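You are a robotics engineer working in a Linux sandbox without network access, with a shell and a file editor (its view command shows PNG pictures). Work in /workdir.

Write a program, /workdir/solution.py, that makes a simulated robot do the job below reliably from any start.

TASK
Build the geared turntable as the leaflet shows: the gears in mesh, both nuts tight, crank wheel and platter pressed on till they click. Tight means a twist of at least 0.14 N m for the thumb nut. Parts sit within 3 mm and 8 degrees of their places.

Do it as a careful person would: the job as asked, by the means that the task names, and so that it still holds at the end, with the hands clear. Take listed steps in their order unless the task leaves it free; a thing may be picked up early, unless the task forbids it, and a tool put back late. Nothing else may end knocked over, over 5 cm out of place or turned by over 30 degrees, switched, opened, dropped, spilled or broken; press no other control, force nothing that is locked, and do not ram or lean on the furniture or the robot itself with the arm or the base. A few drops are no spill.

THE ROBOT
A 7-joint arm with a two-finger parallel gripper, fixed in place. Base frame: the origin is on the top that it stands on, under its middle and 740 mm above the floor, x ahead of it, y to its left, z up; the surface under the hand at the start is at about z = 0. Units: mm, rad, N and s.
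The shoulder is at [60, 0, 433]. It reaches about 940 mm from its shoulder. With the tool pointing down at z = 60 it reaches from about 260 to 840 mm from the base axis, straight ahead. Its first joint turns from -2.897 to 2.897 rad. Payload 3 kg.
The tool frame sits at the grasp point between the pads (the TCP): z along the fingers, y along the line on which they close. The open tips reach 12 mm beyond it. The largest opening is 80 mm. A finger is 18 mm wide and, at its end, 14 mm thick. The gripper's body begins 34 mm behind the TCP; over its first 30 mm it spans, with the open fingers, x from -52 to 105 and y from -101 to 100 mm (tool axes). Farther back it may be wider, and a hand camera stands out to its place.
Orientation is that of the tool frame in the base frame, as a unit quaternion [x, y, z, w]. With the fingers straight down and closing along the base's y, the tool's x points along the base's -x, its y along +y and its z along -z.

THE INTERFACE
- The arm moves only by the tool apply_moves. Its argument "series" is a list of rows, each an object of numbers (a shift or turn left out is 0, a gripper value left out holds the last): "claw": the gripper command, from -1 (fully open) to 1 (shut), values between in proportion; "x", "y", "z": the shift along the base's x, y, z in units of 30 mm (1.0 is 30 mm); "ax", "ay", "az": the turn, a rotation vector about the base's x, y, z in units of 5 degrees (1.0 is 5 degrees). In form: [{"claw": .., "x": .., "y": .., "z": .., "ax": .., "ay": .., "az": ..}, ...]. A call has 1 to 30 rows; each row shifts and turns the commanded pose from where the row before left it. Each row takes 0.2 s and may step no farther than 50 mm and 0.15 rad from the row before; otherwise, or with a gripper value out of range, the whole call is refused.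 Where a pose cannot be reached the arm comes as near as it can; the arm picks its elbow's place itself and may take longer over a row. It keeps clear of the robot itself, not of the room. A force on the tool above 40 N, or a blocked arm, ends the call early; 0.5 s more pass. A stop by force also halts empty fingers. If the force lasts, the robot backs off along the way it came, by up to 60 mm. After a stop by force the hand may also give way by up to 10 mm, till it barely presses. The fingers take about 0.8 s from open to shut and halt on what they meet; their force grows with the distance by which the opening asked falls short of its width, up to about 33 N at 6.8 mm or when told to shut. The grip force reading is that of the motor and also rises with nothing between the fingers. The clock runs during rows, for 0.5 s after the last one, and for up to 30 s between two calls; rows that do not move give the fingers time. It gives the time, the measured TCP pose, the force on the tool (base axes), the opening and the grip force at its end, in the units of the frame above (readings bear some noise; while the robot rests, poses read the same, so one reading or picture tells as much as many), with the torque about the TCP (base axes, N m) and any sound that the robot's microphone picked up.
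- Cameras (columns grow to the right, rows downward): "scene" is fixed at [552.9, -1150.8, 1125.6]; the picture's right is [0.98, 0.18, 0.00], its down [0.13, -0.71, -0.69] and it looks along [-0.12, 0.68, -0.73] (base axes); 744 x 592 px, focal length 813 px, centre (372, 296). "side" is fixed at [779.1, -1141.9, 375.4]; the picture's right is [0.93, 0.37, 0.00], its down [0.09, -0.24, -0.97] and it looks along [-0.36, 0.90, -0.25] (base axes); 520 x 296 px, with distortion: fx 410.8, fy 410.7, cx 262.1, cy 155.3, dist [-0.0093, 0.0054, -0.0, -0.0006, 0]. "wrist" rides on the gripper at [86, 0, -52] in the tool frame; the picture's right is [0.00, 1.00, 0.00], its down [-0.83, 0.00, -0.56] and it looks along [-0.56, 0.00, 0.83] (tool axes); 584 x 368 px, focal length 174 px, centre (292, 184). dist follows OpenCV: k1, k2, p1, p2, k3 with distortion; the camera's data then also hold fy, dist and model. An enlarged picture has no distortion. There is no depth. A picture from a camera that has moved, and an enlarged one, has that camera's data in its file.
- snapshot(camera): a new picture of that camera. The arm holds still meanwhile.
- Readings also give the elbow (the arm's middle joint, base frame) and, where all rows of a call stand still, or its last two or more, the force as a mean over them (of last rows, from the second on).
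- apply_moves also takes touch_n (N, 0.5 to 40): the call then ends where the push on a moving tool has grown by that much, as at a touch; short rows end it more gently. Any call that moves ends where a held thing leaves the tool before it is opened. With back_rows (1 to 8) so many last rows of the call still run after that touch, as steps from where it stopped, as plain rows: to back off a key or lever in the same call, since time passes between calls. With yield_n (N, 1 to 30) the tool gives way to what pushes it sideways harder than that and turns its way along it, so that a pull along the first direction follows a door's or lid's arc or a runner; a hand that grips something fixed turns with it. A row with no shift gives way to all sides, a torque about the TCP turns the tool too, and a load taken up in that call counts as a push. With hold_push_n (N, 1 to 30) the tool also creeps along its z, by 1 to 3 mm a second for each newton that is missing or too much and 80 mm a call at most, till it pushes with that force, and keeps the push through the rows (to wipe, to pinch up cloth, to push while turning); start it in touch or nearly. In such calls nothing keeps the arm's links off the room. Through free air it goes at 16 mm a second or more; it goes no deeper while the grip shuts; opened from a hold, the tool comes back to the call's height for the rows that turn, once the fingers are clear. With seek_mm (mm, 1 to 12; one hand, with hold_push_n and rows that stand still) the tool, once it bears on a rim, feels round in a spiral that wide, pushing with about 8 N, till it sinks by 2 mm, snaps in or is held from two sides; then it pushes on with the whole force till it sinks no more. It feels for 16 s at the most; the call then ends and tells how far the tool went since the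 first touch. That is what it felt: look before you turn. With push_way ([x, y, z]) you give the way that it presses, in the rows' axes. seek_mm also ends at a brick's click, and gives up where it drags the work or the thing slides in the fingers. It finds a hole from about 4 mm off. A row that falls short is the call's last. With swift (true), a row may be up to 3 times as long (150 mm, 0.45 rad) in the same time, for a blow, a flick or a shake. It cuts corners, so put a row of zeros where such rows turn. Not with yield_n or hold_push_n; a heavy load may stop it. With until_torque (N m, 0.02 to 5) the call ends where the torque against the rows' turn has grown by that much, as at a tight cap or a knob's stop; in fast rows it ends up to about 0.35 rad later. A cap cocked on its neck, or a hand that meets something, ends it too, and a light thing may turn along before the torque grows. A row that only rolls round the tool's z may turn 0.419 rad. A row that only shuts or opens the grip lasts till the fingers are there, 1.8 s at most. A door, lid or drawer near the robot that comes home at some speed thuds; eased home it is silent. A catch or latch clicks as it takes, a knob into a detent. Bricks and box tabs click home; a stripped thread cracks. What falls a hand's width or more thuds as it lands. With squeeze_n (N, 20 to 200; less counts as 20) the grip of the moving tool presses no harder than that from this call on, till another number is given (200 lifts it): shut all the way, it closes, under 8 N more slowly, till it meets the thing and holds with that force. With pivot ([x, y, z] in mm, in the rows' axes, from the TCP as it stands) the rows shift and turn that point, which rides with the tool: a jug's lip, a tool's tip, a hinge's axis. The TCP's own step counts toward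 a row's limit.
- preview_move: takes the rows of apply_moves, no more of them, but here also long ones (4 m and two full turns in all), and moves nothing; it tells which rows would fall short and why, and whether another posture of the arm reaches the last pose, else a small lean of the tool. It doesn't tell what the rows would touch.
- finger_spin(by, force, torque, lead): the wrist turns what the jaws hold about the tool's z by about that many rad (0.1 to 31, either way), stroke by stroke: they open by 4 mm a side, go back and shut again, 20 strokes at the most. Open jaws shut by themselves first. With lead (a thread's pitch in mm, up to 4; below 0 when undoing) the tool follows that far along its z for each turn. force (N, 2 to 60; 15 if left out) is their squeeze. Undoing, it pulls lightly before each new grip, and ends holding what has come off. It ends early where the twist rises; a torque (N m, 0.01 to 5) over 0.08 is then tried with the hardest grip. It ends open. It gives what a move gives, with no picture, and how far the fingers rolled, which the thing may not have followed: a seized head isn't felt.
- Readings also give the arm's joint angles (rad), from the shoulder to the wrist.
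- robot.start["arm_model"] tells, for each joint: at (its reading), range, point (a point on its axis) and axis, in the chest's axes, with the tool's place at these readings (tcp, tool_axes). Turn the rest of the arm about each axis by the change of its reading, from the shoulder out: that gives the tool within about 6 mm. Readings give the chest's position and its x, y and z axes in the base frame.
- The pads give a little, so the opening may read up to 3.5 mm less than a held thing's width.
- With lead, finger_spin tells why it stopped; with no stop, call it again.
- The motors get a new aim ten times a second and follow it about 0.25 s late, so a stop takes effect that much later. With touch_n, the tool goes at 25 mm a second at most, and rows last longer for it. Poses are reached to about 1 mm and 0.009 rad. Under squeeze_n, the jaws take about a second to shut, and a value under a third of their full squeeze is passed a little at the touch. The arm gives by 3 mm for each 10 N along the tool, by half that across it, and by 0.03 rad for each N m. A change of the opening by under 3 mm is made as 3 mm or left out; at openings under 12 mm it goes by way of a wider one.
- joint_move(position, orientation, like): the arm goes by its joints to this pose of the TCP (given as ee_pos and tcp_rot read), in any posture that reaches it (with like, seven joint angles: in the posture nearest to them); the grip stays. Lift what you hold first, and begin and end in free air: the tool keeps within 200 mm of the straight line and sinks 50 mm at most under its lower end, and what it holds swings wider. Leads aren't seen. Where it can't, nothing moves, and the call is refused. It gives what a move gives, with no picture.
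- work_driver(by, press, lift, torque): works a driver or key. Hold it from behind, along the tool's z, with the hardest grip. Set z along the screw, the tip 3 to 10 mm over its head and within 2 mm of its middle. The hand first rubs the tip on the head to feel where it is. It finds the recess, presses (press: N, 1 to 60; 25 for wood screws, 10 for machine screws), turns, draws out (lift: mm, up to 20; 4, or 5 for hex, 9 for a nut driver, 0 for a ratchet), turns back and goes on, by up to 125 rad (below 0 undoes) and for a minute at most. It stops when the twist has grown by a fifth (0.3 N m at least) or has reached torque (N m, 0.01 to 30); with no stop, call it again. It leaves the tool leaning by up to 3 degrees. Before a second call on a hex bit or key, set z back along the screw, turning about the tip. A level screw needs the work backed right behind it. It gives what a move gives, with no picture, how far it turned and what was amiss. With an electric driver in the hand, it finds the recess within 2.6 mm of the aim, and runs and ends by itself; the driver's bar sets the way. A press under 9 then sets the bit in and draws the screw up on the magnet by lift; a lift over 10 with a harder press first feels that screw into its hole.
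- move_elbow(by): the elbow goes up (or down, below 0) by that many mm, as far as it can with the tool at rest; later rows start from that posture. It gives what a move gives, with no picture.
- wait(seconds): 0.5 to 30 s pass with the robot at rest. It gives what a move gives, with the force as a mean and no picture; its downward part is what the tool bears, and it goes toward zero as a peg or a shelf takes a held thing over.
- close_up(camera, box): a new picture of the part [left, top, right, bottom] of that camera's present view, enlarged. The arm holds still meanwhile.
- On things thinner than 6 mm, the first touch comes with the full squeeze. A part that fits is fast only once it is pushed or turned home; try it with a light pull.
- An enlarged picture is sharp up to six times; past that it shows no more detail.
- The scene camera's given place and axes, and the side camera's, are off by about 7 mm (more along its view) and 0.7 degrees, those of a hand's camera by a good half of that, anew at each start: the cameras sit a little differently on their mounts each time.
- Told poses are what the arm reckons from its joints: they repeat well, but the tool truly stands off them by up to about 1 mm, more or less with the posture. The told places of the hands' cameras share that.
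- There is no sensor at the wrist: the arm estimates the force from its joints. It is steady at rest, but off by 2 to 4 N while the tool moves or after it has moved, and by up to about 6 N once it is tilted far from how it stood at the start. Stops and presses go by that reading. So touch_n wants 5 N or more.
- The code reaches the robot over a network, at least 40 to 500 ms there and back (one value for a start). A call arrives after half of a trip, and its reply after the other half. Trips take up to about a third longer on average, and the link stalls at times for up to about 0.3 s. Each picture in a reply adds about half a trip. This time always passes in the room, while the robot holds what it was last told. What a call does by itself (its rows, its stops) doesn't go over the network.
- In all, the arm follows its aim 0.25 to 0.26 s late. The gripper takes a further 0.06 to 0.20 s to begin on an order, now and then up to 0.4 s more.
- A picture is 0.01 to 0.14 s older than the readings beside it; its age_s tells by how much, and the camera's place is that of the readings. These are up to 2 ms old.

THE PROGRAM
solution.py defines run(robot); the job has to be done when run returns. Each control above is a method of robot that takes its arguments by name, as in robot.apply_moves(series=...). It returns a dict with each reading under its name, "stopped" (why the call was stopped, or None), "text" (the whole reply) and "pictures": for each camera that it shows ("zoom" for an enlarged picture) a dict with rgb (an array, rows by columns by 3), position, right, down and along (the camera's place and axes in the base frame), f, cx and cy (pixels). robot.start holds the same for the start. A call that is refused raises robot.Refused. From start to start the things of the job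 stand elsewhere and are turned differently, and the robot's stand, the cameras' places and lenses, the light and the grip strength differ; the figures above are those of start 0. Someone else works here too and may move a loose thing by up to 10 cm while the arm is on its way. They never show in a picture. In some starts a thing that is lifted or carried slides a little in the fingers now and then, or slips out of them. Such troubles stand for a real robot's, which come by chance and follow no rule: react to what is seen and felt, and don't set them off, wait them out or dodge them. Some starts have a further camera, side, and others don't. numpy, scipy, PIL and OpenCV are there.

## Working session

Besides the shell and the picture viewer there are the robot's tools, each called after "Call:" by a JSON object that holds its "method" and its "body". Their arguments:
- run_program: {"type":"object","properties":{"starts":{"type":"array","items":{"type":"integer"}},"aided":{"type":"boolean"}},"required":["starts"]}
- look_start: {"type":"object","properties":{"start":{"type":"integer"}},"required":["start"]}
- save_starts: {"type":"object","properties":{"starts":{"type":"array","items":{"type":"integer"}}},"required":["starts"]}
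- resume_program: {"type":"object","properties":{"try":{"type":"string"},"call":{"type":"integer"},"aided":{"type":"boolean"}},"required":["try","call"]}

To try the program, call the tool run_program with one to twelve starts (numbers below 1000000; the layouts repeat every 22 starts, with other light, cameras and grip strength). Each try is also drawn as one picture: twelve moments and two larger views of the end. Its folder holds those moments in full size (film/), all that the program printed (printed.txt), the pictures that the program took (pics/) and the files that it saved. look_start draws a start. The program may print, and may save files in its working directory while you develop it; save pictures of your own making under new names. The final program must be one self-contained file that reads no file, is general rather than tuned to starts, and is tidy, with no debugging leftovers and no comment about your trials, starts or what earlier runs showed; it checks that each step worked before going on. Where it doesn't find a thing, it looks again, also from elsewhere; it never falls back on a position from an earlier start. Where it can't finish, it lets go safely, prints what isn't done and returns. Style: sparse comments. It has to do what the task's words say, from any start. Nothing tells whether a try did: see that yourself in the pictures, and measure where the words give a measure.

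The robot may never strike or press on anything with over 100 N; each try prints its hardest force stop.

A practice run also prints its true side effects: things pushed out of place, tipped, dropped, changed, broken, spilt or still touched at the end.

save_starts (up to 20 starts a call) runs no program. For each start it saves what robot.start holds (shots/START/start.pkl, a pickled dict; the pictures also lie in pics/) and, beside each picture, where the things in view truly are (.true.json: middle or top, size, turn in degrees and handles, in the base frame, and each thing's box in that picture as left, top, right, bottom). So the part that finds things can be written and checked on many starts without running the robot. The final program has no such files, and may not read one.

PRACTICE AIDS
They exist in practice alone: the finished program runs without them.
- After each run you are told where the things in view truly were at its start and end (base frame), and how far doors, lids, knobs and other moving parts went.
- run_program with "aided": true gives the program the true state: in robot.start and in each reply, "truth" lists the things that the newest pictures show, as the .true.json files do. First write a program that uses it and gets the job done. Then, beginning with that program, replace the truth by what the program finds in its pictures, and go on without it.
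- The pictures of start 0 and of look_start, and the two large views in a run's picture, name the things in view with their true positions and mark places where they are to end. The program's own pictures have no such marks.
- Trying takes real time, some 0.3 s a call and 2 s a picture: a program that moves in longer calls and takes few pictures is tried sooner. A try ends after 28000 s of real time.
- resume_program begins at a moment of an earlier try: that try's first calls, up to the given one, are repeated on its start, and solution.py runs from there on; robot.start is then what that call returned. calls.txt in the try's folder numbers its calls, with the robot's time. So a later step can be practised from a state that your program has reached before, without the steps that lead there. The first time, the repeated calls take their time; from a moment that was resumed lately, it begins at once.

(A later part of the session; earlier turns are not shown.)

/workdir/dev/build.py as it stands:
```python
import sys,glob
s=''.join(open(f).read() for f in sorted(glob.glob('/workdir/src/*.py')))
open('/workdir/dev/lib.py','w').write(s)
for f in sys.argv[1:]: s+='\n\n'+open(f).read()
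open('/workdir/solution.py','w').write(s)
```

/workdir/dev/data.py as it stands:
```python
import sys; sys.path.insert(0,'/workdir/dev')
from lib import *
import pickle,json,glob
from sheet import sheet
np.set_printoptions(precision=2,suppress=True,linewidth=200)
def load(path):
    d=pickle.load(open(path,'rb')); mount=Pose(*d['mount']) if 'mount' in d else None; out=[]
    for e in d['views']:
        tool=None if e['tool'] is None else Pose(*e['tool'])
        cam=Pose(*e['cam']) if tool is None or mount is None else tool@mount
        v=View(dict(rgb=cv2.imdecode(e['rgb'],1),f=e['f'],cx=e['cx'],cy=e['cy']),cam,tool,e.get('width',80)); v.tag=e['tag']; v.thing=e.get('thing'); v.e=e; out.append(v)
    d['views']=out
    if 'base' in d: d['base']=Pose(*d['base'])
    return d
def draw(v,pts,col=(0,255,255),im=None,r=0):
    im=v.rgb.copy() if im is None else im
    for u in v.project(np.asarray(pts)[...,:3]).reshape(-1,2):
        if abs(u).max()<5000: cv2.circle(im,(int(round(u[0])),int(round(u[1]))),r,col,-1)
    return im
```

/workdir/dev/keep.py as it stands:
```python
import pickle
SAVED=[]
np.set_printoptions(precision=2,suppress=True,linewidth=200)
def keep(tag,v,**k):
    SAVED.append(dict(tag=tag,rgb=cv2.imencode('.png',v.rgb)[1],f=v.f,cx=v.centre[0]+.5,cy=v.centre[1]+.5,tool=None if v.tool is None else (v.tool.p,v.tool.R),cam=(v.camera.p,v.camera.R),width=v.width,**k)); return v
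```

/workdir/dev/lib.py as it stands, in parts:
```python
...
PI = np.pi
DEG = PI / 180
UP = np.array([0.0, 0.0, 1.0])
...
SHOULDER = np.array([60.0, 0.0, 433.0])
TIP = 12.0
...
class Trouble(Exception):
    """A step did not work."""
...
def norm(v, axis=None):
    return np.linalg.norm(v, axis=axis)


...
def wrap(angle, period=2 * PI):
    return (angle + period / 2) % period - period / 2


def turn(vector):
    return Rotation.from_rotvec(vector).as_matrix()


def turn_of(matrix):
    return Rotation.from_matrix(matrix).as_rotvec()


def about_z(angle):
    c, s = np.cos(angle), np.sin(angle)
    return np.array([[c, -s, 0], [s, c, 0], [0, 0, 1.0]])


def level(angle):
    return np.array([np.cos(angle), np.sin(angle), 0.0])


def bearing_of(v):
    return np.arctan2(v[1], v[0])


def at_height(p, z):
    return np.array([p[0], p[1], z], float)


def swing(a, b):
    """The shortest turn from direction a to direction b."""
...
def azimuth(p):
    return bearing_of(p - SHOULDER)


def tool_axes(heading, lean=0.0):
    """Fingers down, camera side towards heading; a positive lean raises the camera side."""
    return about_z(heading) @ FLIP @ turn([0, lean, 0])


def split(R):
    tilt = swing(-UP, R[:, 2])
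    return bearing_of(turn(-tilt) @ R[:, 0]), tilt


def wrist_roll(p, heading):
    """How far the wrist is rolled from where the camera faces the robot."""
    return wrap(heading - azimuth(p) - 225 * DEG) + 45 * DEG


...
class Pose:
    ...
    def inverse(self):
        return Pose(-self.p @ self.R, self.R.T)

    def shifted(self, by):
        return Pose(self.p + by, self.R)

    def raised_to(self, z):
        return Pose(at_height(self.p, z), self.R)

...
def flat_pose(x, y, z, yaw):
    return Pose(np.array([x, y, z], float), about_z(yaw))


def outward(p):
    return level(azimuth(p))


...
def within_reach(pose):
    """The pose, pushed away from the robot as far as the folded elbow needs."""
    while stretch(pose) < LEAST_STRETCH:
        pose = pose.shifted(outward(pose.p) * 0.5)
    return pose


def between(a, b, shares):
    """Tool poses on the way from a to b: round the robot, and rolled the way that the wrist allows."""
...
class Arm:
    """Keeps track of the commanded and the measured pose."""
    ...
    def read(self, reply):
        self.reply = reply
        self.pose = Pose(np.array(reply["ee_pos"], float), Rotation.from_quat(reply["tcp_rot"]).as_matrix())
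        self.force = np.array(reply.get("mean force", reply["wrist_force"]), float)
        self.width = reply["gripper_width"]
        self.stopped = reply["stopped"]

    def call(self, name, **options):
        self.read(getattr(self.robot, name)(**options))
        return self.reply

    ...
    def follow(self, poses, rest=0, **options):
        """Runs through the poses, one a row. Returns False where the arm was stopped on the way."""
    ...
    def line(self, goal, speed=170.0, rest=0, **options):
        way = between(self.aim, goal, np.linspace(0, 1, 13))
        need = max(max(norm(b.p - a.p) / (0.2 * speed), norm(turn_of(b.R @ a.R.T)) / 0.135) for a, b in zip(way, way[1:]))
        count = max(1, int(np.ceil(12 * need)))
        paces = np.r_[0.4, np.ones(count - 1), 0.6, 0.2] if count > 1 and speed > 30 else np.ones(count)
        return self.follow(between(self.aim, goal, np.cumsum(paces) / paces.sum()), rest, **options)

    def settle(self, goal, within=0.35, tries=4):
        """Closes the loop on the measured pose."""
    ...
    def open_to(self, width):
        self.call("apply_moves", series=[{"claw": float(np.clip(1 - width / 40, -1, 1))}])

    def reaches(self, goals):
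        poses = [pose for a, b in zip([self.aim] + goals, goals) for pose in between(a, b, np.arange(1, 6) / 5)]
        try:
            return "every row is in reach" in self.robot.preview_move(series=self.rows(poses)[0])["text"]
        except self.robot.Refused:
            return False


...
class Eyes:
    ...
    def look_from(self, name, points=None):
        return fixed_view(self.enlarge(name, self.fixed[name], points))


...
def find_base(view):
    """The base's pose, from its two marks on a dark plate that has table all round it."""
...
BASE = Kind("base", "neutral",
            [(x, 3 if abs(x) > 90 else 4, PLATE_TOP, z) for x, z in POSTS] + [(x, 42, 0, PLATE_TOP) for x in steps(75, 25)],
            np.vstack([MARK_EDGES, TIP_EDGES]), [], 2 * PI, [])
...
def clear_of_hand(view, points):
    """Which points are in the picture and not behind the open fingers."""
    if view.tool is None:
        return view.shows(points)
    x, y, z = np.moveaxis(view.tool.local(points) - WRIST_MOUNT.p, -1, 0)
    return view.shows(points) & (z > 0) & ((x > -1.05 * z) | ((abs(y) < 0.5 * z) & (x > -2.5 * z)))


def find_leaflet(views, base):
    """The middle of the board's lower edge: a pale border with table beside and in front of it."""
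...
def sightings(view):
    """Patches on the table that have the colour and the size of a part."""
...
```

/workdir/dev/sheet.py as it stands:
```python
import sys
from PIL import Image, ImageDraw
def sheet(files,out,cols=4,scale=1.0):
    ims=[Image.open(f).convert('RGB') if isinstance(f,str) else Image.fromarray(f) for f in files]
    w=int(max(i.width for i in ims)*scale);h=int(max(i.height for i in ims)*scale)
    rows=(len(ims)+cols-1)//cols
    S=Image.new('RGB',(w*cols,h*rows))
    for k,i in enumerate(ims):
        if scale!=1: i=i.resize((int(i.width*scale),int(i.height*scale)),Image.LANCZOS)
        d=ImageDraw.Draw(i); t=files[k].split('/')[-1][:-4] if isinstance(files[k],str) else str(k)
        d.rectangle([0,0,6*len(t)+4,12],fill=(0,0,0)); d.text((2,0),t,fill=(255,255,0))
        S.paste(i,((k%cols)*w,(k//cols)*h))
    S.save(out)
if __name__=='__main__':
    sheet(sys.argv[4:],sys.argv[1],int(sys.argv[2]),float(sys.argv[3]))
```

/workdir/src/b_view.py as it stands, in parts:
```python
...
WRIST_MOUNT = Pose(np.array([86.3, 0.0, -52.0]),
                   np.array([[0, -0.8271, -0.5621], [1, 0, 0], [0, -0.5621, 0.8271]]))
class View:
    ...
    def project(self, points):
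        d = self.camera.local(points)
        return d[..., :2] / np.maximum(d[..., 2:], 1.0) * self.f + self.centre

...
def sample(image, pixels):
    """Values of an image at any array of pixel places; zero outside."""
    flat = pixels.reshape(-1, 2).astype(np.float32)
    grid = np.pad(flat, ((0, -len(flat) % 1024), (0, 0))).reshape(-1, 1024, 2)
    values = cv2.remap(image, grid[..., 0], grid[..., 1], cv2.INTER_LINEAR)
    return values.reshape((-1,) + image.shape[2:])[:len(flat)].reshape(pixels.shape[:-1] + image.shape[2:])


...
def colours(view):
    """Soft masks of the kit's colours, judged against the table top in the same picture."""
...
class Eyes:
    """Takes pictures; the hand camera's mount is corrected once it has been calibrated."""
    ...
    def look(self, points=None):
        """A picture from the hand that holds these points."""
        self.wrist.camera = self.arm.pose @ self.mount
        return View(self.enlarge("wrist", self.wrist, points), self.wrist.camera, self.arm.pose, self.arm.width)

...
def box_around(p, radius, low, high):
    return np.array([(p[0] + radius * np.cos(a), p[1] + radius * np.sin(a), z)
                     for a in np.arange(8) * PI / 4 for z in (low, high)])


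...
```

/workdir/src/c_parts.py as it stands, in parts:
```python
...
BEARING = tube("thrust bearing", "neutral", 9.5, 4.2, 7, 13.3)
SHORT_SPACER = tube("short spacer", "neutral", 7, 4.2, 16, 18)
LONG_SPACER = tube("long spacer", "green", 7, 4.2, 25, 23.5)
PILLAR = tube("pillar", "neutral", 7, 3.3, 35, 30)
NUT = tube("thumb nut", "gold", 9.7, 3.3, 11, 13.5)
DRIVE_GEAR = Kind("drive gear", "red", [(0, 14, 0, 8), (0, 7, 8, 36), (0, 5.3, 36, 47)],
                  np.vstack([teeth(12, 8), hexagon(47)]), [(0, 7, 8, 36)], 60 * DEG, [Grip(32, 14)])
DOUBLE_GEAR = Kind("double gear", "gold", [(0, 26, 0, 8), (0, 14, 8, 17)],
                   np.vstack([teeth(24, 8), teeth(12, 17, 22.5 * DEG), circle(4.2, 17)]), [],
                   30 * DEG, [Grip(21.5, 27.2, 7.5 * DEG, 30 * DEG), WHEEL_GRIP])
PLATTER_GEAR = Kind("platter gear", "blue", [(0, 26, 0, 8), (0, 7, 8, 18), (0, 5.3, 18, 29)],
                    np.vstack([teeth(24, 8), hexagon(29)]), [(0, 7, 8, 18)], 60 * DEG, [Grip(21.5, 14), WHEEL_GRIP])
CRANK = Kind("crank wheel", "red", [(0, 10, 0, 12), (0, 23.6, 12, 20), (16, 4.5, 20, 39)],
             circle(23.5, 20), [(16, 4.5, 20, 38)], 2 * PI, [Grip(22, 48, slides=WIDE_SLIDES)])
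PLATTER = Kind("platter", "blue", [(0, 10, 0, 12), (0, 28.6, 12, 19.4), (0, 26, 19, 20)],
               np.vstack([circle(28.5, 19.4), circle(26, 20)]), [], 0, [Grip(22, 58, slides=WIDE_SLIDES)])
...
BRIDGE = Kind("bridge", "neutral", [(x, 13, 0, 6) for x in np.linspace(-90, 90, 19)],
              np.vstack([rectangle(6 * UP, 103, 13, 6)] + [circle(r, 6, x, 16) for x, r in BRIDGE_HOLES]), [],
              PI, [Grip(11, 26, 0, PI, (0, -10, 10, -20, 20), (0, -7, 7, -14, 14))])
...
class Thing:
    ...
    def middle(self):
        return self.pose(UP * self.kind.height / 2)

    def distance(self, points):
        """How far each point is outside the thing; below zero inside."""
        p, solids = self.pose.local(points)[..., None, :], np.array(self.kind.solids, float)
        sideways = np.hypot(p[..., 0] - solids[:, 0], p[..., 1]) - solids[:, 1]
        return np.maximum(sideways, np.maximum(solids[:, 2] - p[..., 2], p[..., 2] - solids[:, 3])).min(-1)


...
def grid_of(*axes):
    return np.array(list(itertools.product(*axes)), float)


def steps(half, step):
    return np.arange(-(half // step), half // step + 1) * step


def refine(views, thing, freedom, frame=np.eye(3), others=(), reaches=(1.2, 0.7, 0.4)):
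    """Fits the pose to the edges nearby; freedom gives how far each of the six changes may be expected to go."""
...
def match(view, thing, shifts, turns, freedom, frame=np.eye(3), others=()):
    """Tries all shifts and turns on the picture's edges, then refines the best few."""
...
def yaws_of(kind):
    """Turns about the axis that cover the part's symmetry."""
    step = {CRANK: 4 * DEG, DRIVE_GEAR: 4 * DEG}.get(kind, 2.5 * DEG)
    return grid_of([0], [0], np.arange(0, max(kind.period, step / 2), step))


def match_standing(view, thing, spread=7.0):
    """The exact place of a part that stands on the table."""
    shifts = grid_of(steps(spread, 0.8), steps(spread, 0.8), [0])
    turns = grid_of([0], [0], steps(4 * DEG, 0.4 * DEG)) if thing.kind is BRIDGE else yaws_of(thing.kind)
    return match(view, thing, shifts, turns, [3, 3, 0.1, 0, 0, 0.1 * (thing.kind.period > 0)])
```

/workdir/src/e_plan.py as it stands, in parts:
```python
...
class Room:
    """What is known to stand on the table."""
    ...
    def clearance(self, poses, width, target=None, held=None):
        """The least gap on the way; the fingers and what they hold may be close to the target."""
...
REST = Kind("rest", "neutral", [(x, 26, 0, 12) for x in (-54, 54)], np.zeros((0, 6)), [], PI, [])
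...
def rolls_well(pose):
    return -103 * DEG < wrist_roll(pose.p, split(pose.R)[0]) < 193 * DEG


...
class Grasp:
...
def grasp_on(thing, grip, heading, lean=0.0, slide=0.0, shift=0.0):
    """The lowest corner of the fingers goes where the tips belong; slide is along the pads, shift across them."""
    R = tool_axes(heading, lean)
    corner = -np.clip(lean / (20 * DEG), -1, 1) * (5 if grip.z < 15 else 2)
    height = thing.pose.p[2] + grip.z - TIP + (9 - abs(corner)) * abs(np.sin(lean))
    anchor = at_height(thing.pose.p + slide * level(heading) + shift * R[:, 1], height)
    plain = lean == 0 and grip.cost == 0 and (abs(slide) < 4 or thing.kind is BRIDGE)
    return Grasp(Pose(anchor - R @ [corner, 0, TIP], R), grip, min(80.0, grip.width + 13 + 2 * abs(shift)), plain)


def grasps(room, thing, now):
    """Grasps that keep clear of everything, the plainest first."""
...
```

```bash
cd /workdir && python3 - <<'E'
s=open('src/e_plan.py').read()
s=s.replace("height = thing.pose.p[2] + grip.z - TIP + (9","height = max(thing.pose.p[2] + grip.z - TIP, 1.3) + (9")
open('src/e_plan.py','w').write(s)
s=open('src/b_view.py').read()
s+='''

def thing_box(thing, margin):
    corners = thing.pose(thing.kind.hull)
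    return grid_of(*zip(corners.min(0) - margin, corners.max(0) + margin))
''' if False else ''
s=open('src/c_parts.py').read()
s=s.replace('''    def distance(self, points):
        """How far each''','''    def surround(self, margin):
        """Points that frame the thing in a picture."""
        return (self.pose(self.kind.hull)[:, None] + margin * np.vstack([np.eye(3), -np.eye(3)])).reshape(-1, 3)

    def distance(self, points):
        """How far each''')
open('src/c_parts.py','w').write(s)
E
cat > src/f_bench.py <<'E'


# ---------------------------------------------------------------- finding and fetching

GOOD_FIT = 0.5
SURVEY_HEIGHT = 310.0
STANDING = [3, 3, 1.5, 0, 0, 0.1]


class Bench:
    """Moves about over the table, finds the parts and picks them up."""

    def __init__(self, robot):
        self.robot, self.arm, self.room = robot, Arm(robot), Room()
        self.eyes = Eyes(robot, self.arm)
        self.held = self.grasp = None

    def move(self, goal, **options):
        if not self.arm.line(goal, **options):
            raise Trouble(f"the arm was stopped ({self.arm.stopped})")

    def travel(self, goal):
        """Goes to a pose above the things by the lowest way that keeps clear."""
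        arm, room, start = self.arm, self.room, self.arm.aim

        def gap(poses):
            return room.clearance(poses, arm.width, held=self.held)

        hang = TIP if not self.held else max(TIP, (start.p - (start @ self.held.pose)(self.held.kind.hull))[:, 2].max())
        enough, best = min(10, gap([start, goal]) - 1), (0, None)
        short = norm(goal.p - start.p) < 30 and norm(turn_of(goal.R @ start.R.T)) < 0.3
        for z, detour in itertools.product((0, 76 + hang, 105 + hang, 200, SURVEY_HEIGHT), (False, True)):
            if (z == 0 and not short) or (detour and not room.base):
                continue
            way = [within_reach(pose.raised_to(max(z, pose.p[2]))) for pose in (start, goal)] + [goal]
            if detour:
                aside = [within_reach(pose.shifted(room.base.pose.R @ [0, -80, 0])) for pose in way[:2]]
                way[1:1] = aside
            way = [b for a, b in zip([start] + way, way) if norm(a.p - b.p) + norm(a.R - b.R) > 0.01] or [goal]
            least = gap([pose for a, b in zip([start] + way, way) for pose in between(a, b, np.linspace(0, 1, 14))])
            if least > best[0] and (short or arm.reaches(way)):
                best = (least, way)
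                if least >= enough:
                    break
        if best[1] is None:
            raise Trouble("there is no clear way")
        for pose in best[1]:
            self.move(pose, rest=2 * (pose is best[1][-1]))

    def right_elbow(self):
        """Brings the elbow back over the line from the shoulder to the hand."""
        side = np.cross(UP, outward(self.arm.pose.p)) @ (np.array(self.arm.reply["elbow"]) - SHOULDER)
        if abs(side) > 70:
            self.arm.call("move_elbow", by=100)

    def overlook(self, place):
        """Goes to where the hand camera has that place in view from high up."""
        radius = norm((place - SHOULDER)[:2]) + 20
        own = np.clip(radius, 400, 600)
        lean = np.clip(18 - (radius - own) / 6, 0, 25) * DEG
        self.travel(Pose(at_height(SHOULDER + own * outward(place), SURVEY_HEIGHT), tool_axes(azimuth(place) + PI, lean)))
        self.right_elbow()

    def home_heading(self):
        base = self.room.base.pose
        return min((base.yaw, base.yaw + PI), key=lambda h: abs(wrist_roll(base.p, h) - 25 * DEG))

    def locate_base(self):
        """Finds the base in a fixed camera or by a sweep of the hand camera, then looks at it from above."""
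        self.move(self.arm.pose.raised_to(max(self.arm.pose.p[2], SURVEY_HEIGHT)))
        guesses = [find_base(view) for view in self.eyes.fixed.values()]
        sweep = [SHOULDER + 500 * level(a * DEG) for a in (0, 35, -35, 70, -70)]
        for place in [guess.p for guess in guesses if guess] + sweep:
            self.overlook(place)
            base = find_base(self.eyes.look(box_around(place, 170, 0, 60))) or find_base(self.eyes.look())
            if base:
                self.room.base = Thing(BASE, base)
                return
        raise Trouble("the base is not to be seen")

    def calibrate(self):
        base, home, views = self.room.base.pose, self.home_heading(), []
        for roll, z, lean, back in ((0, 170, 0, 20), (-70, 110, 0, 20), (70, 110, 0, 20), (140, 120, 0, 20),
                                    (0, 115, 20, 40), (0, 125, -10, -10)):
            heading = home + roll * DEG * (1 if wrist_roll(base.p, home) < 45 * DEG else -1)
            pose = Pose(at_height(base.p - back * level(heading), z), tool_axes(heading, lean * DEG))
            if rolls_well(pose):
                self.travel(pose)
                for x in (-55, 55):
                    views.append(self.eyes.look(base([(x + a, y, h) for a in (-48, 48) for y, h in ((-45, 10), (3, 64))])))
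        self.eyes.mount, self.room.base.pose = calibrate(views, base)

    def survey(self):
        self.locate_base()
        base, views = self.room.base.pose, []
        for x in (-260, 260, 0):
            self.overlook(base([x, 0, 0]))
            views.append(self.eyes.look())
        self.room.leaflet = find_leaflet(views, base)
        self.calibrate()
        for x in (0, -260, 260):
            self.overlook(base([x, -20, 0]))
            self.scan()

    def in_play(self, thing):
        """Whether a loose part can be at that place."""
        room, (x, y, _) = self.room, self.room.base.pose.local(thing.middle)
        return abs(x) < 560 and abs(y) < 380 and room.distance(thing.middle[None], room.loose + [room.rest])[0] > 3

    def note(self, thing):
        """Enters a part in the room, in place of whatever was thought to be there."""
        room = self.room
        room.loose = [t for t in room.loose if t.distance(thing.middle) > 3 and thing.distance(t.middle) > 3] + [thing]
        if thing.kind is BRIDGE and thing.pose.p[2] > 6:
            room.rest = Thing(REST, thing.pose.raised_to(0))

    def identify(self, guesses):
        """Enlarges a patch and fits the parts that it may be."""
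        first = guesses[0]
        view = self.eyes.look(max(guesses, key=lambda t: t.kind.radius).surround(12))
        nearer = [t for t in sightings(view) if norm(t.middle - first.middle) < 12 + 0.3 * first.kind.radius]
        kinds = {t.kind: t for t in (nearer + guesses)[::-1]}
        best = max((match_standing(view, t) for t in kinds.values()), key=lambda t: t.merit)
        if best.merit > GOOD_FIT:
            self.note(best)

    def scan(self, points=None):
        """Brings what is known of the loose parts up to date with what the hand camera sees."""
        view, room = self.eyes.look(points), self.room
        for thing in list(room.loose):
            core = thing.middle + 0.5 * (thing.pose(thing.kind.hull) - thing.middle)
            if clear_of_hand(view, core).all() and sample(colours(view)["wood"], view.project(core)).mean() > 0.75:
                room.loose.remove(thing)
        seen = [t for t in sightings(view) if self.in_play(t)]
        while seen:
            same = [t for t in seen if norm(t.middle - seen[0].middle) < 8 + 0.3 * seen[0].kind.radius]
            seen = [t for t in seen if t not in same]
            known = any(k.kind is t.kind and norm(k.middle - t.middle) < 5 + 0.05 * k.kind.radius for k in room.loose for t in same)
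            inside = any(k.kind.radius > 1.5 * same[0].kind.radius and k.distance(same[0].middle) < 10 for k in room.loose)
            if not known and not inside:
                self.identify(same)

    def find(self, kind):
        """A loose part of that kind; where none is known, the table is searched."""
        base = self.room.base.pose
        places = [base([x, y, 0]) for y in (-20, -200, 160) for x in (0, -300, 300)]
        while not any(t.kind is kind for t in self.room.loose):
            if not places:
                raise Trouble(f"no {kind.name} is to be seen")
            self.overlook(places.pop(0))
            self.scan()
        return min((t for t in self.room.loose if t.kind is kind), key=lambda t: abs(norm((t.pose.p - SHOULDER)[:2]) - 500))

    def plan(self, thing):
        for grasp in itertools.islice(grasps(self.room, thing, self.arm.aim), 25):
            way = grasp.way
            over = within_reach(way[0].raised_to(max(way[0].p[2], self.arm.aim.p[2])))
            if self.arm.reaches([over, way[0], way[3], way[-1]]):
                return grasp
        raise Trouble(f"the {thing.kind.name} can't be reached")

    def line_up(self, kind):
        """Brings the open hand over a part of that kind, as seen from there."""
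        view = None
        for _ in range(8):
            thing = self.find(kind)
            grasp = self.plan(thing)
            start = grasp.way[0]
            if view and thing is fit and norm(start.p - view.tool.p) < 25:
                return thing, grasp, view
            self.travel(start)
            self.arm.open_to(80)
            self.scan(box_around(thing.pose.p, 130, 0, 30))
            view = self.eyes.look(thing.surround(9))
            fit = match_standing(view, thing)
            self.room.loose = [t for t in self.room.loose if t is not thing]
            if fit.merit > GOOD_FIT:
                self.note(fit)
        raise Trouble(f"the {kind.name} does not stay in view")

    def pick(self, kind):
        arm = self.arm
        thing, grasp, above = self.line_up(kind)
        way = grasp.way
        self.travel(way[0])
        arm.open_to(grasp.opening)
        self.move(way[1], rest=1)
        arm.settle(way[1], 0.8)
        if not arm.follow(between(way[1], way[3], np.arange(1, 7) / 6) + between(way[3], way[-1], np.arange(1, 11) / 10), 2, touch_n=10):
            raise Trouble("the fingers met something")
        arm.settle(grasp.pose, 0.6)
        beside = self.eyes.look(thing.surround(5))
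        freedom = np.multiply(STANDING, [1, 1, 1, 1, 1, kind.period > 0])
        fit = refine([above, beside], thing, freedom, reaches=(2, 1.2, 0.7, 0.4))
        if refine([beside], fit, freedom / 20).merit < 0.4:
            raise Trouble(f"the {kind.name} is no longer there")
        arm.open_to(0)
        self.room.loose.remove(thing)
        if not -5 < arm.width - grasp.grip.width < 2:
            raise Trouble(f"the {kind.name} is not in the fingers")
        local = arm.pose.inverse() @ fit.pose
        self.grasp, self.held = grasp, Thing(kind, local.shifted([0, -local.p[1], 0]))
        self.held = self.seen_in_hand([0.7, 0.7, 0.05, 0.003, 0.003, 0.05])
        arm.follow(between(arm.aim, way[3], [0.1, 0.3, 0.6, 1]) + way[2::-1], 2)
        self.check_hold()

    def seen_in_hand(self, freedom):
        tool, kind = self.arm.pose, self.held.kind
        guess = Thing(kind, tool @ self.held.pose)
        freedom = np.multiply(freedom, [1, 1, 1, 1, 1, kind.period > 0])
        fit = refine([self.eyes.look(guess.surround(6))], guess, freedom, tool.R, reaches=(1.5, 0.8, 0.4))
        return Thing(kind, tool.inverse() @ fit.pose, fit.merit)

    def check_hold(self):
        now = self.seen_in_hand([1.5, 0.7, 1.5, 0.02, 0.05, 0.05])
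        if now.merit < 0.4:
            raise Trouble("the part has moved in the fingers")

    def tool_for(self, place, heading, yaw=None, period=None):
        """The tool pose, near that heading, that stands the held part upright at place."""
        R = tool_axes(heading)
        R = turn(swing(R @ self.held.pose.R[:, 2], UP)) @ R
        if yaw is not None:
            R = about_z(wrap(yaw - bearing_of(R @ self.held.pose.R[:, 0]), period)) @ R
        return Pose(place - R @ self.held.pose.p, R)

    def set_aside(self):
        """Stands the held part on a free spot where it can be taken from straight above."""
        arm, room, held = self.arm, self.room, self.held
        spots = room.base.pose(grid_of(steps(260, 20), np.arange(-180, 61, 20), [0]))
        gaps = room.distance(spots + 5 * UP) - held.kind.radius
        radii = norm((spots - SHOULDER)[:, :2], axis=1)
        costs = norm(spots - arm.aim.p, axis=1) / 8 + np.maximum(0, 65 - gaps) + np.maximum(0, abs(radii - 520) - 170)
        for spot in spots[np.argsort(costs)[:25]]:
            goal = self.tool_for(spot, split(arm.aim.R)[0] + azimuth(spot) - azimuth(arm.aim.p))
            down = Grasp(goal, self.grasp.grip, self.grasp.opening, False)
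            if room.clearance(down.way, down.opening, held=held) > 8 and arm.reaches([down.way[0].shifted(30 * UP), down.way[0], goal]):
                break
        else:
            raise Trouble("there is no free spot")
        self.travel(down.way[0])
        self.move(down.way[4])
        self.move(goal.shifted(3 * UP), speed=40)
        arm.line(goal.shifted(-0.3 * UP), speed=5, rest=1, touch_n=6)
        self.note(Thing(held.kind, flat_pose(*spot, (goal @ held.pose).yaw)))
        self.held = None
        arm.open_to(down.opening)
        arm.follow(down.way[-2::-1], 1)

    def fetch(self, kind):
        """Ends with such a part held squarely, by way of a free spot where it lay awkwardly."""
        self.pick(kind)
        for _ in range(3):
            if self.grasp.plain:
                return
            self.set_aside()
            self.pick(kind)
        raise Trouble(f"the {kind.name} can't be taken squarely")
E
cat > src/g_build.py <<'E'


# ---------------------------------------------------------------- building

@dataclass
class Step:
    """A part, its seat in the base's axes and the height at which it meets its post."""
    kind: Kind
    x: float
    z: float
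    entry: float


STEPS = [Step(BEARING, -54.75, 10, 43), Step(BEARING, -18.25, 10, 55),
         Step(SHORT_SPACER, 18.25, 10, 55), Step(LONG_SPACER, 54.75, 10, 43),
         Step(DRIVE_GEAR, -54.75, 17, 43), Step(DOUBLE_GEAR, -18.25, 17, 55),
         Step(DOUBLE_GEAR, 18.25, 26, 55), Step(PLATTER_GEAR, 54.75, 35, 43),
         Step(PILLAR, -92.75, 10, 64), Step(PILLAR, 92.75, 10, 64), Step(BRIDGE, 0, 45, 64),
         Step(NUT, -92.75, 51, 64), Step(NUT, 92.75, 51, 64),
         Step(CRANK, -54.75, 52, 64), Step(PLATTER, 54.75, 52, 64)]
LOWEST_TCP = 33.0


class Builder(Bench):
    def seat(self, step, z=None):
        return self.room.base.pose([step.x, 0, step.z if z is None else z])

    def follow_base(self):
        """Measures the base again from where the hand is."""
        room = self.room
        view = self.eyes.look(room.base.pose(grid_of([-98, 98], [-40, 5], [10, 64])))
        others = room.built + ([Thing(self.held.kind, self.arm.pose @ self.held.pose)] if self.held else [])
        return refine([view], room.base, [0.5, 0.5, 0.1, 0, 0, 0.003], others=others, reaches=(1.2, 0.8))

    def wanted_yaw(self, step):
        """The turn that the part must have on its seat, and the period of it."""
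        along = self.room.base.pose.yaw
        if step.kind in (DOUBLE_GEAR, PLATTER_GEAR):
            pinion = self.room.built[-1]
            tooth = pinion.pose.yaw + 22.5 * DEG * (pinion.kind is DOUBLE_GEAR)
            return along + PI - (tooth - along) / 2 + 7.5 * DEG, 15 * DEG
        if step.kind is BRIDGE:
            return along, PI
        return None, None

    def aim_at(self, step, z):
        return self.tool_for(self.seat(step, z), self.home_heading(), *self.wanted_yaw(step))

    def thread_on(self, step):
        """Lowers the held part over its post as far as the hand may go, and lets go."""
        arm = self.arm
        self.travel(self.aim_at(step, step.entry + 14))
        self.check_hold()
        self.follow_base()
        over = self.aim_at(step, step.entry + 2)
        self.move(over, speed=40, rest=2)
        arm.settle(over)
        goal = self.aim_at(step, step.z)
        goal = goal.raised_to(max(goal.p[2], LOWEST_TCP))
        down = arm.line(self.aim_at(step, step.entry - 5), speed=5, touch_n=7) and arm.line(goal, speed=10, rest=2, touch_n=9)
        if arm.pose.p[2] > goal.p[2] + 2.5:
            raise Trouble(f"the {step.kind.name} does not go down")
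        self.let_go()

    def let_go(self):
        self.arm.open_to(self.grasp.grip.width + 10)
        self.held = None
        self.move(self.arm.aim.raised_to(110), speed=100, rest=2)
        self.arm.open_to(80)

    def inspect(self, step):
        """The part as it sits on its post, or None."""
        guess = Thing(step.kind, Pose(self.seat(step), self.room.base.pose.R))
        view = self.eyes.look(guess.surround(8))
        turns = grid_of([0], [0], [0]) if step.kind is BRIDGE else yaws_of(step.kind)
        fit = match(view, guess, grid_of([0], [0], np.arange(-2, 14, 0.6)), turns,
                    [0.2, 0.2, 2, 0, 0, 0.1 * (step.kind.period > 0)], others=self.room.built + [self.room.base])
        return fit

    def build(self, step):
        self.fetch(step.kind)
        self.thread_on(step)
        self.room.built.append(self.inspect(step))
E
cat > dev/trace.py <<'E'
import traceback,time
def trace(cls,name,fmt):
    f=getattr(cls,name)
    def g(self,*a,**k):
        r=f(self,*a,**k)
        try: t=fmt(self,r,*a,**k)
        except Exception as e: t='FMT '+repr(e)
        if t: LOG(t)
        return r
    setattr(cls,name,g)
LOGS=[];B=[None]
def LOG(t): LOGS.append(f"[{B[0].arm.reply['time']:.0f} v{len(SAVED)}] {t}")
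def pv(P): return f'{P.p.round(2)} ax{(P.R[:,2]*1e3).round()} yaw{P.yaw/DEG:.1f}'
KEYS={'stopped','text','time','ee_pos','tcp_rot','wrist_force','mean force','torque','gripper_width','grasp_force','joint angles','elbow','pictures','truth','chest position','chest axes',"joints allow a turn about the tool's z of"}
def on_call(s,r,name,**k):
    x={a:b for a,b in r.items() if a not in KEYS}
    if r['stopped'] or x or name!='apply_moves': return f"{name} {r['stopped'] and r['stopped'][:70]} {x} p{s.pose.p} F{s.force} w{s.width}"
trace(Arm,'call',on_call)
def on_look(s,v,*a):
    import sys
    b=B[0];keep(sys._getframe(2).f_code.co_name,v,held=b.held and (b.held.kind.name,b.held.pose.p,b.held.pose.R))
trace(Eyes,'look',on_look)
trace(Bench,'calibrate',lambda s,r:f'CAL {(WRIST_MOUNT.inverse()@s.eyes.mount).p} {turn_of((WRIST_MOUNT.inverse()@s.eyes.mount).R)*1e3} base {pv(s.room.base.pose)}')
trace(Bench,'survey',lambda s,r:f'SURVEY leaflet {s.room.leaflet and s.room.leaflet.p} n={len(s.room.loose)} '+' '.join(f'{t.kind.name[:3]}{t.kind.name.split()[-1][:2]}:{t.merit:.2f}' for t in s.room.loose))
trace(Bench,'line_up',lambda s,r,k:f'LINEUP {k.name} {pv(r[0].pose)} m{r[0].merit:.2f} lean{norm(split(r[1].pose.R)[1])/DEG:.0f} plain{r[1].plain}')
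trace(Bench,'seen_in_hand',lambda s,r,*a:f'  hand {pv(r.pose)} m{r.merit:.2f} was {s.held.pose.p.round(2)} w{s.arm.width}')
trace(Bench,'set_aside',lambda s,r:f'ASIDE')
trace(Builder,'follow_base',lambda s,r:f'  base {pv(s.room.base.pose.inverse()@r.pose)} m{r.merit:.2f}')
trace(Builder,'inspect',lambda s,r,st:f'INSPECT {st.kind.name} '+(f'{pv(s.room.base.pose.inverse()@r.pose)} m{r.merit:.2f}' if r else 'None'))
def dump(b):
    open('log.txt','w').write('\n'.join(LOGS)+'\n')
    r=b.room
    pickle.dump(dict(views=SAVED,base=r.base and (r.base.pose.p,r.base.pose.R),mount=(b.eyes.mount.p,b.eyes.mount.R),leaflet=r.leaflet and (r.leaflet.p,r.leaflet.R),
        loose=[(t.kind.name,t.pose.p,t.pose.R) for t in r.loose],built=[(t.kind.name,t.pose.p,t.pose.R) for t in r.built]),open('data.pkl','wb'))
E
cat > dev/main1.py <<'E'
def run(robot):
    b=B[0]=Builder(robot)
    try:
        b.survey()
        for st in STEPS[:11]: b.build(st)
    except Exception: print(traceback.format_exc()[-700:]); print('\n'.join(LOGS[-4:]))
    dump(b)
E
python3 dev/build.py dev/keep.py dev/trace.py dev/main1.py; python3 -c "import solution"
```

```text
(no output)
```

Call:
{"method": "run_program", "body": {"starts": [2]}}

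```text
start 2: the program ran to its end; ended at 92 s after 95 calls; force stops 0; side effects: tt bearing0 is still touched; picture: runs/013_start2/film.png
truly, at the start (base frame, mm): thrust bearing middle [313.0, -81.0, 4.0], turned -108.0 degrees; bridge pillar middle [344.0, 0.0, 18.0], turned 110.0 degrees; thrust bearing middle [285.0, 50.0, 4.0], turned -83.0 degrees; bridge pillar middle [286.0, 146.0, 18.0], turned -153.0 degrees; short spacer middle [497.0, 315.0, 8.0], turned -12.0 degrees; long spacer middle [486.0, -74.0, 13.0], turned -139.0 degrees; drive gear middle [470.0, 358.0, 24.0], turned -82.0 degrees; double gear middle [662.0, 469.0, 9.0], turned -55.0 degrees; double gear middle [422.0, 291.0, 9.0], turned -47.0 degrees; platter gear middle [764.0, 286.0, 15.0], turned -3.0 degrees; gear bridge middle [653.0, 154.0, 15.0], turned -127.0 degrees; thumb nut middle [392.0, 3.0, 6.0], turned -45.0 degrees; thumb nut middle [400.0, 191.0, 6.0], turned 145.0 degrees; crank wheel middle [570.0, 386.0, 20.0], turned -77.0 degrees; platter middle [431.0, 58.0, 10.0], turned 2.0 degrees; parts rest middle [653.0, 154.0, 6.0], turned -127.0 degrees
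truly, at the end (base frame, mm): thrust bearing middle [591.0, 265.0, 41.0], turned -44.0 degrees; bridge pillar middle [344.0, 0.0, 18.0], turned 110.0 degrees; thrust bearing middle [285.0, 50.0, 4.0], turned -83.0 degrees; bridge pillar middle [286.0, 146.0, 18.0], turned -153.0 degrees; short spacer middle [497.0, 315.0, 8.0], turned -12.0 degrees; long spacer middle [486.0, -74.0, 13.0], turned -139.0 degrees; drive gear middle [470.0, 358.0, 24.0], turned -82.0 degrees; double gear middle [662.0, 469.0, 9.0], turned -55.0 degrees; double gear middle [422.0, 291.0, 9.0], turned -47.0 degrees; platter gear middle [764.0, 286.0, 15.0], turned -3.0 degrees; gear bridge middle [653.0, 154.0, 15.0], turned -127.0 degrees; thumb nut middle [400.0, 191.0, 6.0], turned 145.0 degrees; crank wheel middle [570.0, 386.0, 20.0], turned -77.0 degrees; platter middle [431.0, 58.0, 10.0], turned 2.0 degrees; turntable base middle [552.0, 226.0, 32.0], turned -135.0 degrees; parts rest middle [653.0, 154.0, 6.0], turned -127.0 degrees
Traceback (most recent call last):
  File "solution.py", line 1324, in run
    for st in STEPS[:11]: b.build(st)
                          ~~~~~~~^^^^
  File "solution.py", line 1273, in build
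    self.thread_on(step)
    ~~~~~~~~~~~~~~^^^^^^
  File "solution.py", line 1253, in thread_on
    raise Trouble(f"the {step.kind.name} does not go down")
<run_path>.Trouble: the thrust bearing does not go down

[75 v43]   hand [ 0.22 -0.   13.86] ax[   -4.    -5. -1000.] yaw161.6 m0.93 was [ 0.04 -0.   13.97] w17.6
[81 v44]   hand [ 0.25  0.02 13.88] ax[   -5.    -4. -1000.] yaw161.6 m0.84 was [ 0.04 -0.   13.97] w17.6
[81 v45]   base [-0.16  0.2  -0.08] ax[   0.    0. 1000.] yaw0.0 m0.66
[92 v45] apply_moves stopped in row 3: the force on the tool changed by as much as was aske {'stopped in row 3': "the force on the tool changed by as much as was asked; the commanded pose now lies on the row's line, as far along as the tool got"} p[590.3 266.2  51.3] F[-1.2 -0.3  2.8] w17.6
```

```bash
cd /workdir && cat runs/013_start2/log.txt | cut -c1-260; python3 - <<'E'
import sys; sys.path.insert(0,'dev')
from data import *
d=load('runs/013_start2/data.pkl')
sheet([v.rgb for v in d['views'][-6:]],'pics/a.png',3,0.8)
E
```

```text
[40 v16] CAL [-2.87 -3.48  3.4 ] [ 1.49  4.88 -9.96] base [551.24 227.08  -0.38] ax[   0.    0. 1000.] yaw-134.7
[54 v37] SURVEY leaflet [803.81 140.03   0.  ] n=15 crawh:0.80 thunu:0.74 plage:0.61 lonsp:0.80 plapl:0.86 thunu:0.72 douge:0.80 drige:0.72 bribr:0.78 douge:0.64 thrbe:0.80 thrbe:0.86 pilpi:0.77 pilpi:0.89 shosp:0.84
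[60 v40] LINEUP thrust bearing [312.65 -79.66  -0.09] ax[   0.    0. 1000.] yaw0.0 m0.75 lean0 plainTrue
[73 v42]   hand [ 0.04 -0.   13.97] ax[   -1.    -3. -1000.] yaw161.6 m0.91 was [-0.01  0.   13.96] w17.6
[75 v43]   hand [ 0.22 -0.   13.86] ax[   -4.    -5. -1000.] yaw161.6 m0.93 was [ 0.04 -0.   13.97] w17.6
[81 v44]   hand [ 0.25  0.02 13.88] ax[   -5.    -4. -1000.] yaw161.6 m0.84 was [ 0.04 -0.   13.97] w17.6
[81 v45]   base [-0.16  0.2  -0.08] ax[   0.    0. 1000.] yaw0.0 m0.66
[92 v45] apply_moves stopped in row 3: the force on the tool changed by as much as was aske {'stopped in row 3': "the force on the tool changed by as much as was asked; the commanded pose now lies on the row's line, as far along as the tool got"} p[590.3 266.2
```

View /workdir/pics/a.png

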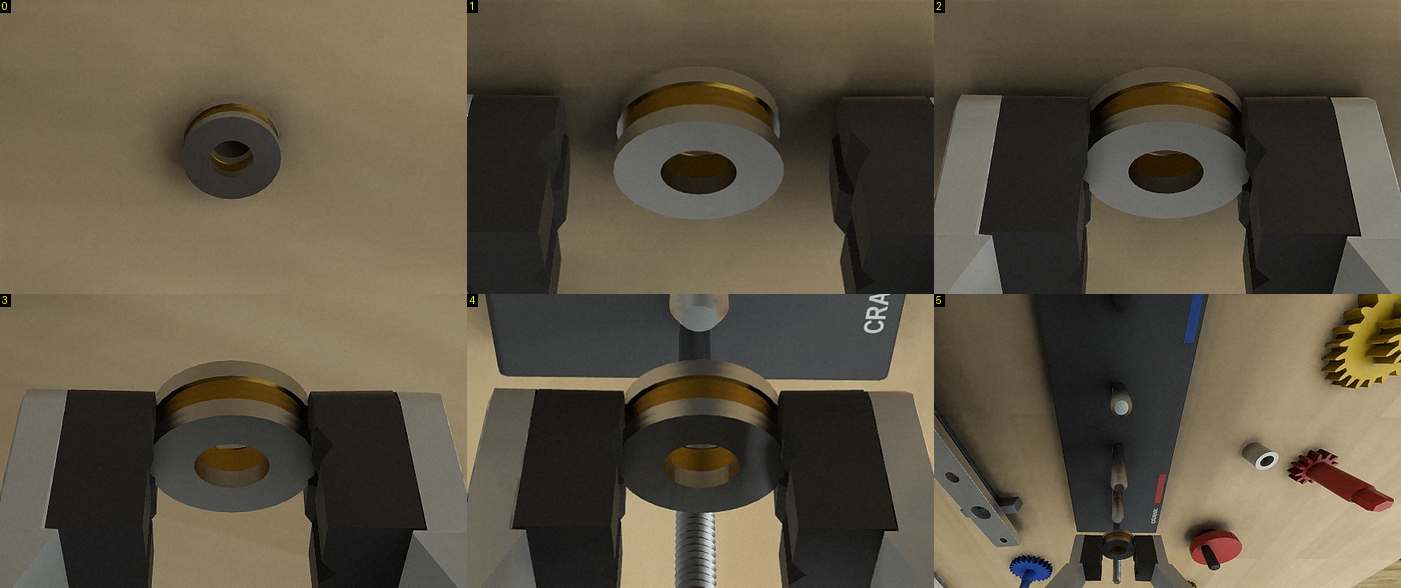

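```bash
cd /workdir && tail -6 runs/013_start2/calls.txt; cat > dev/exp3.py <<'E'
def run(robot):
    arm=Arm(robot)
    print(arm.pose.p,arm.force)
    for k in range(16):
        r=robot.apply_moves(series=[{'z':-1/30},{},{},{}]); print(r['ee_pos'],r['mean force'],r['torque'],r['stopped'] or '')
        if r['mean force'][2]>25: break
E
python3 dev/build.py dev/keep.py dev/exp3.py
```

```text
90 84.4 s apply_moves
91 85.7 s apply_moves
92 86.8 s apply_moves
93 88.0 s apply_moves
94 90.3 s apply_moves
95 91.6 s apply_moves
```

Call:
{"method": "resume_program", "body": {"try": "runs/013_start2", "call": 93}}

```text
start 2: the program ran to its end; ended at 111 s after 16 calls; force stops 0; side effects: tt bearing0 is still touched; picture: runs/014_start2/film.png
truly, at the start (base frame, mm): thrust bearing middle [313.0, -81.0, 4.0], turned -108.0 degrees; bridge pillar middle [344.0, 0.0, 18.0], turned 110.0 degrees; thrust bearing middle [285.0, 50.0, 4.0], turned -83.0 degrees; bridge pillar middle [286.0, 146.0, 18.0], turned -153.0 degrees; short spacer middle [497.0, 315.0, 8.0], turned -12.0 degrees; long spacer middle [486.0, -74.0, 13.0], turned -139.0 degrees; drive gear middle [470.0, 358.0, 24.0], turned -82.0 degrees; double gear middle [662.0, 469.0, 9.0], turned -55.0 degrees; double gear middle [422.0, 291.0, 9.0], turned -47.0 degrees; platter gear middle [764.0, 286.0, 15.0], turned -3.0 degrees; gear bridge middle [653.0, 154.0, 15.0], turned -127.0 degrees; thumb nut middle [392.0, 3.0, 6.0], turned -45.0 degrees; thumb nut middle [400.0, 191.0, 6.0], turned 145.0 degrees; crank wheel middle [570.0, 386.0, 20.0], turned -77.0 degrees; platter middle [431.0, 58.0, 10.0], turned 2.0 degrees; parts rest middle [653.0, 154.0, 6.0],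 turned -127.0 degrees
truly, at the end (base frame, mm): thrust bearing middle [591.0, 265.0, 39.0], turned -44.0 degrees; bridge pillar middle [344.0, 0.0, 18.0], turned 110.0 degrees; thrust bearing middle [285.0, 50.0, 4.0], turned -83.0 degrees; bridge pillar middle [286.0, 146.0, 18.0], turned -153.0 degrees; short spacer middle [497.0, 315.0, 8.0], turned -12.0 degrees; long spacer middle [486.0, -74.0, 13.0], turned -139.0 degrees; drive gear middle [470.0, 358.0, 24.0], turned -82.0 degrees; double gear middle [662.0, 469.0, 9.0], turned -55.0 degrees; double gear middle [422.0, 291.0, 9.0], turned -47.0 degrees; platter gear middle [764.0, 286.0, 15.0], turned -3.0 degrees; gear bridge middle [653.0, 154.0, 15.0], turned -127.0 degrees; thumb nut middle [400.0, 191.0, 6.0], turned 145.0 degrees; crank wheel middle [570.0, 386.0, 20.0], turned -77.0 degrees; platter middle [431.0, 58.0, 10.0], turned 2.0 degrees; turntable base middle [552.0, 226.0, 32.0], turned -135.0 degrees; parts rest middle [653.0, 154.0, 6.0], turned -127.0 degrees
[589.4 265.7  58.2] [ 0.05 -0.04  0.67]
[589.3, 266.0, 57.4] [0.4, -0.11, 0.92] [0.07, 0.2, -0.17] 
[589.3, 265.8, 56.3] [0.82, 0.18, 0.81] [-0.03, 0.38, -0.06] 
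[589.5, 265.6, 55.3] [-0.16, 0.05, 1.23] [0.16, 0.2, 0.04] 
[589.7, 266.0, 54.4] [0.86, 0.78, 1.86] [0.06, 0.2, -0.02] 
[589.9, 266.0, 53.4] [1.16, 0.78, 1.95] [-0.1, 0.2, -0.04] 
[589.9, 266.0, 53.4] [-0.32, 0.08, 4.48] [-0.07, 0.21, -0.04] 
[589.9, 266.0, 53.4] [-1.18, -0.37, 6.66] [-0.08, 0.19, -0.04] 
[590.1, 266.3, 52.5] [-1.13, -0.53, 7.72] [0.0, 0.23, 0.0] 
[590.4, 266.1, 52.0] [-1.77, -0.66, 7.91] [-0.05, 0.29, 0.07] 
[590.3, 266.2, 51.3] [-0.65, -1.95, 10.25] [-0.12, 0.2, 0.06] 
[590.3, 266.2, 51.3] [-1.32, -2.34, 11.72] [-0.13, 0.24, 0.06] 
[590.3, 266.2, 51.3] [-2.39, -2.94, 14.17] [-0.13, 0.2, 0.06] 
[590.4, 266.2, 51.1] [-3.21, -3.4, 16.06] [-0.16, 0.23, 0.06] 
[590.4, 266.3, 50.0] [-3.71, -3.65, 17.11] [-0.16, 0.29, 0.05] 
[590.5, 266.1, 49.6] [-4.08, -4.29, 17.61] [-0.04, 0.26, 0.11] 
[590.5, 266.1, 49.6] [-4.73, -4.74, 19.14] [-0.05, 0.27, 0.11]
```

```bash
cd /workdir && cat > dev/exp3.py <<'E'
def run(robot):
    arm=Arm(robot);eyes=Eyes(robot,arm)
    def mv(x=0,y=0,z=0):
        r=arm.call('apply_moves',series=[{'x':x/30,'y':y/30,'z':z/30},{},{},{}]); print((x,y,z),r['ee_pos'],r['mean force'],r['torque'],r['stopped'] or '')
    def pic(): keep('a',eyes.look(arm.pose(grid_of([-20,20],[-20,20],[0,30]))))
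    pic();mv(z=-4);mv(z=-3);mv(z=-3);pic()
    keep('b',eyes.look_from('scene',box_around(arm.pose.p,30,10,70)))
    for k in range(3): mv(-.4,-.4)
    for k in range(3): mv(z=-2)
    pic()
    arm.open_to(30);mv();pic()
    pickle.dump(dict(views=SAVED),open('data.pkl','wb'))
E
python3 dev/build.py dev/keep.py dev/exp3.py
```

```text
(no output)
```

Call:
{"method": "resume_program", "body": {"try": "runs/013_start2", "call": 93}}

```text
start 2: the program crashed; ended at 88 s after 0 calls; force stops 0; side effects: tt bearing0 is still touched; picture: runs/015_start2/film.png
truly, at the start (base frame, mm): thrust bearing middle [313.0, -81.0, 4.0], turned -108.0 degrees; bridge pillar middle [344.0, 0.0, 18.0], turned 110.0 degrees; thrust bearing middle [285.0, 50.0, 4.0], turned -83.0 degrees; bridge pillar middle [286.0, 146.0, 18.0], turned -153.0 degrees; short spacer middle [497.0, 315.0, 8.0], turned -12.0 degrees; long spacer middle [486.0, -74.0, 13.0], turned -139.0 degrees; drive gear middle [470.0, 358.0, 24.0], turned -82.0 degrees; double gear middle [662.0, 469.0, 9.0], turned -55.0 degrees; double gear middle [422.0, 291.0, 9.0], turned -47.0 degrees; platter gear middle [764.0, 286.0, 15.0], turned -3.0 degrees; gear bridge middle [653.0, 154.0, 15.0], turned -127.0 degrees; thumb nut middle [392.0, 3.0, 6.0], turned -45.0 degrees; thumb nut middle [400.0, 191.0, 6.0], turned 145.0 degrees; crank wheel middle [570.0, 386.0, 20.0], turned -77.0 degrees; platter middle [431.0, 58.0, 10.0], turned 2.0 degrees; parts rest middle [653.0, 154.0, 6.0], turned -127.0 degrees
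truly, at the end (base frame, mm): thrust bearing middle [590.0, 265.0, 48.0], turned -44.0 degrees; thrust bearing middle [285.0, 50.0, 4.0], turned -83.0 degrees; bridge pillar middle [286.0, 146.0, 18.0], turned -153.0 degrees; short spacer middle [497.0, 315.0, 8.0], turned -12.0 degrees; drive gear middle [470.0, 358.0, 24.0], turned -82.0 degrees; double gear middle [662.0, 469.0, 9.0], turned -55.0 degrees; double gear middle [422.0, 291.0, 9.0], turned -47.0 degrees; platter gear middle [764.0, 286.0, 15.0], turned -3.0 degrees; gear bridge middle [653.0, 154.0, 15.0], turned -127.0 degrees; thumb nut middle [400.0, 191.0, 6.0], turned 145.0 degrees; crank wheel middle [570.0, 386.0, 20.0], turned -77.0 degrees; platter middle [431.0, 58.0, 10.0], turned 2.0 degrees; turntable base middle [552.0, 226.0, 32.0], turned -135.0 degrees; parts rest middle [653.0, 154.0, 6.0], turned -127.0 degrees; leaflet middle [856.0, 67.0, 133.0], turned -143.0 degrees
Traceback (most recent call last):
  File "solution.py", line 1285, in run
    arm=Arm(robot);eyes=Eyes(robot,arm)
                        ~~~~^^^^^^^^^^^
  File "solution.py", line 331, in __init__
    self.wrist = View(robot.start["pictures"]["wrist"], None)
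                      ~~~~~~~~~~~~~~~~~~~~~~~^^^^^^^^^
KeyError: 'wrist'
```

```bash
cd /workdir && python3 - <<'E'
import sys; sys.path.insert(0,'dev')
from data import *
d=load(sorted(glob.glob('runs/*_start2/data.pkl'))[-1])
sheet([cv2.resize(v.rgb,(584,368)) for v in d['views']],'pics/a.png',3,0.8)
E
```

```text
(no output)
```

View /workdir/pics/a.png

```text
read_image /workdir/pics/a.png failed: ret.returncode=1, ret.stderr=b'convert: the picture is 1401x4410 pixels; each side may be at most 4096\n'
```

```bash
cd /workdir && cat >> dev/keep.py <<'E'
def revive(robot):
    robot.start['pictures']={n:robot.snapshot(camera=n)['pictures'][n] for n in('wrist','scene')}
E
sed -i 's/    arm=Arm(robot);eyes=Eyes(robot,arm)/    revive(robot);arm=Arm(robot);eyes=Eyes(robot,arm)/' dev/exp3.py; python3 dev/build.py dev/keep.py dev/exp3.py
```

```text
(no output)
```

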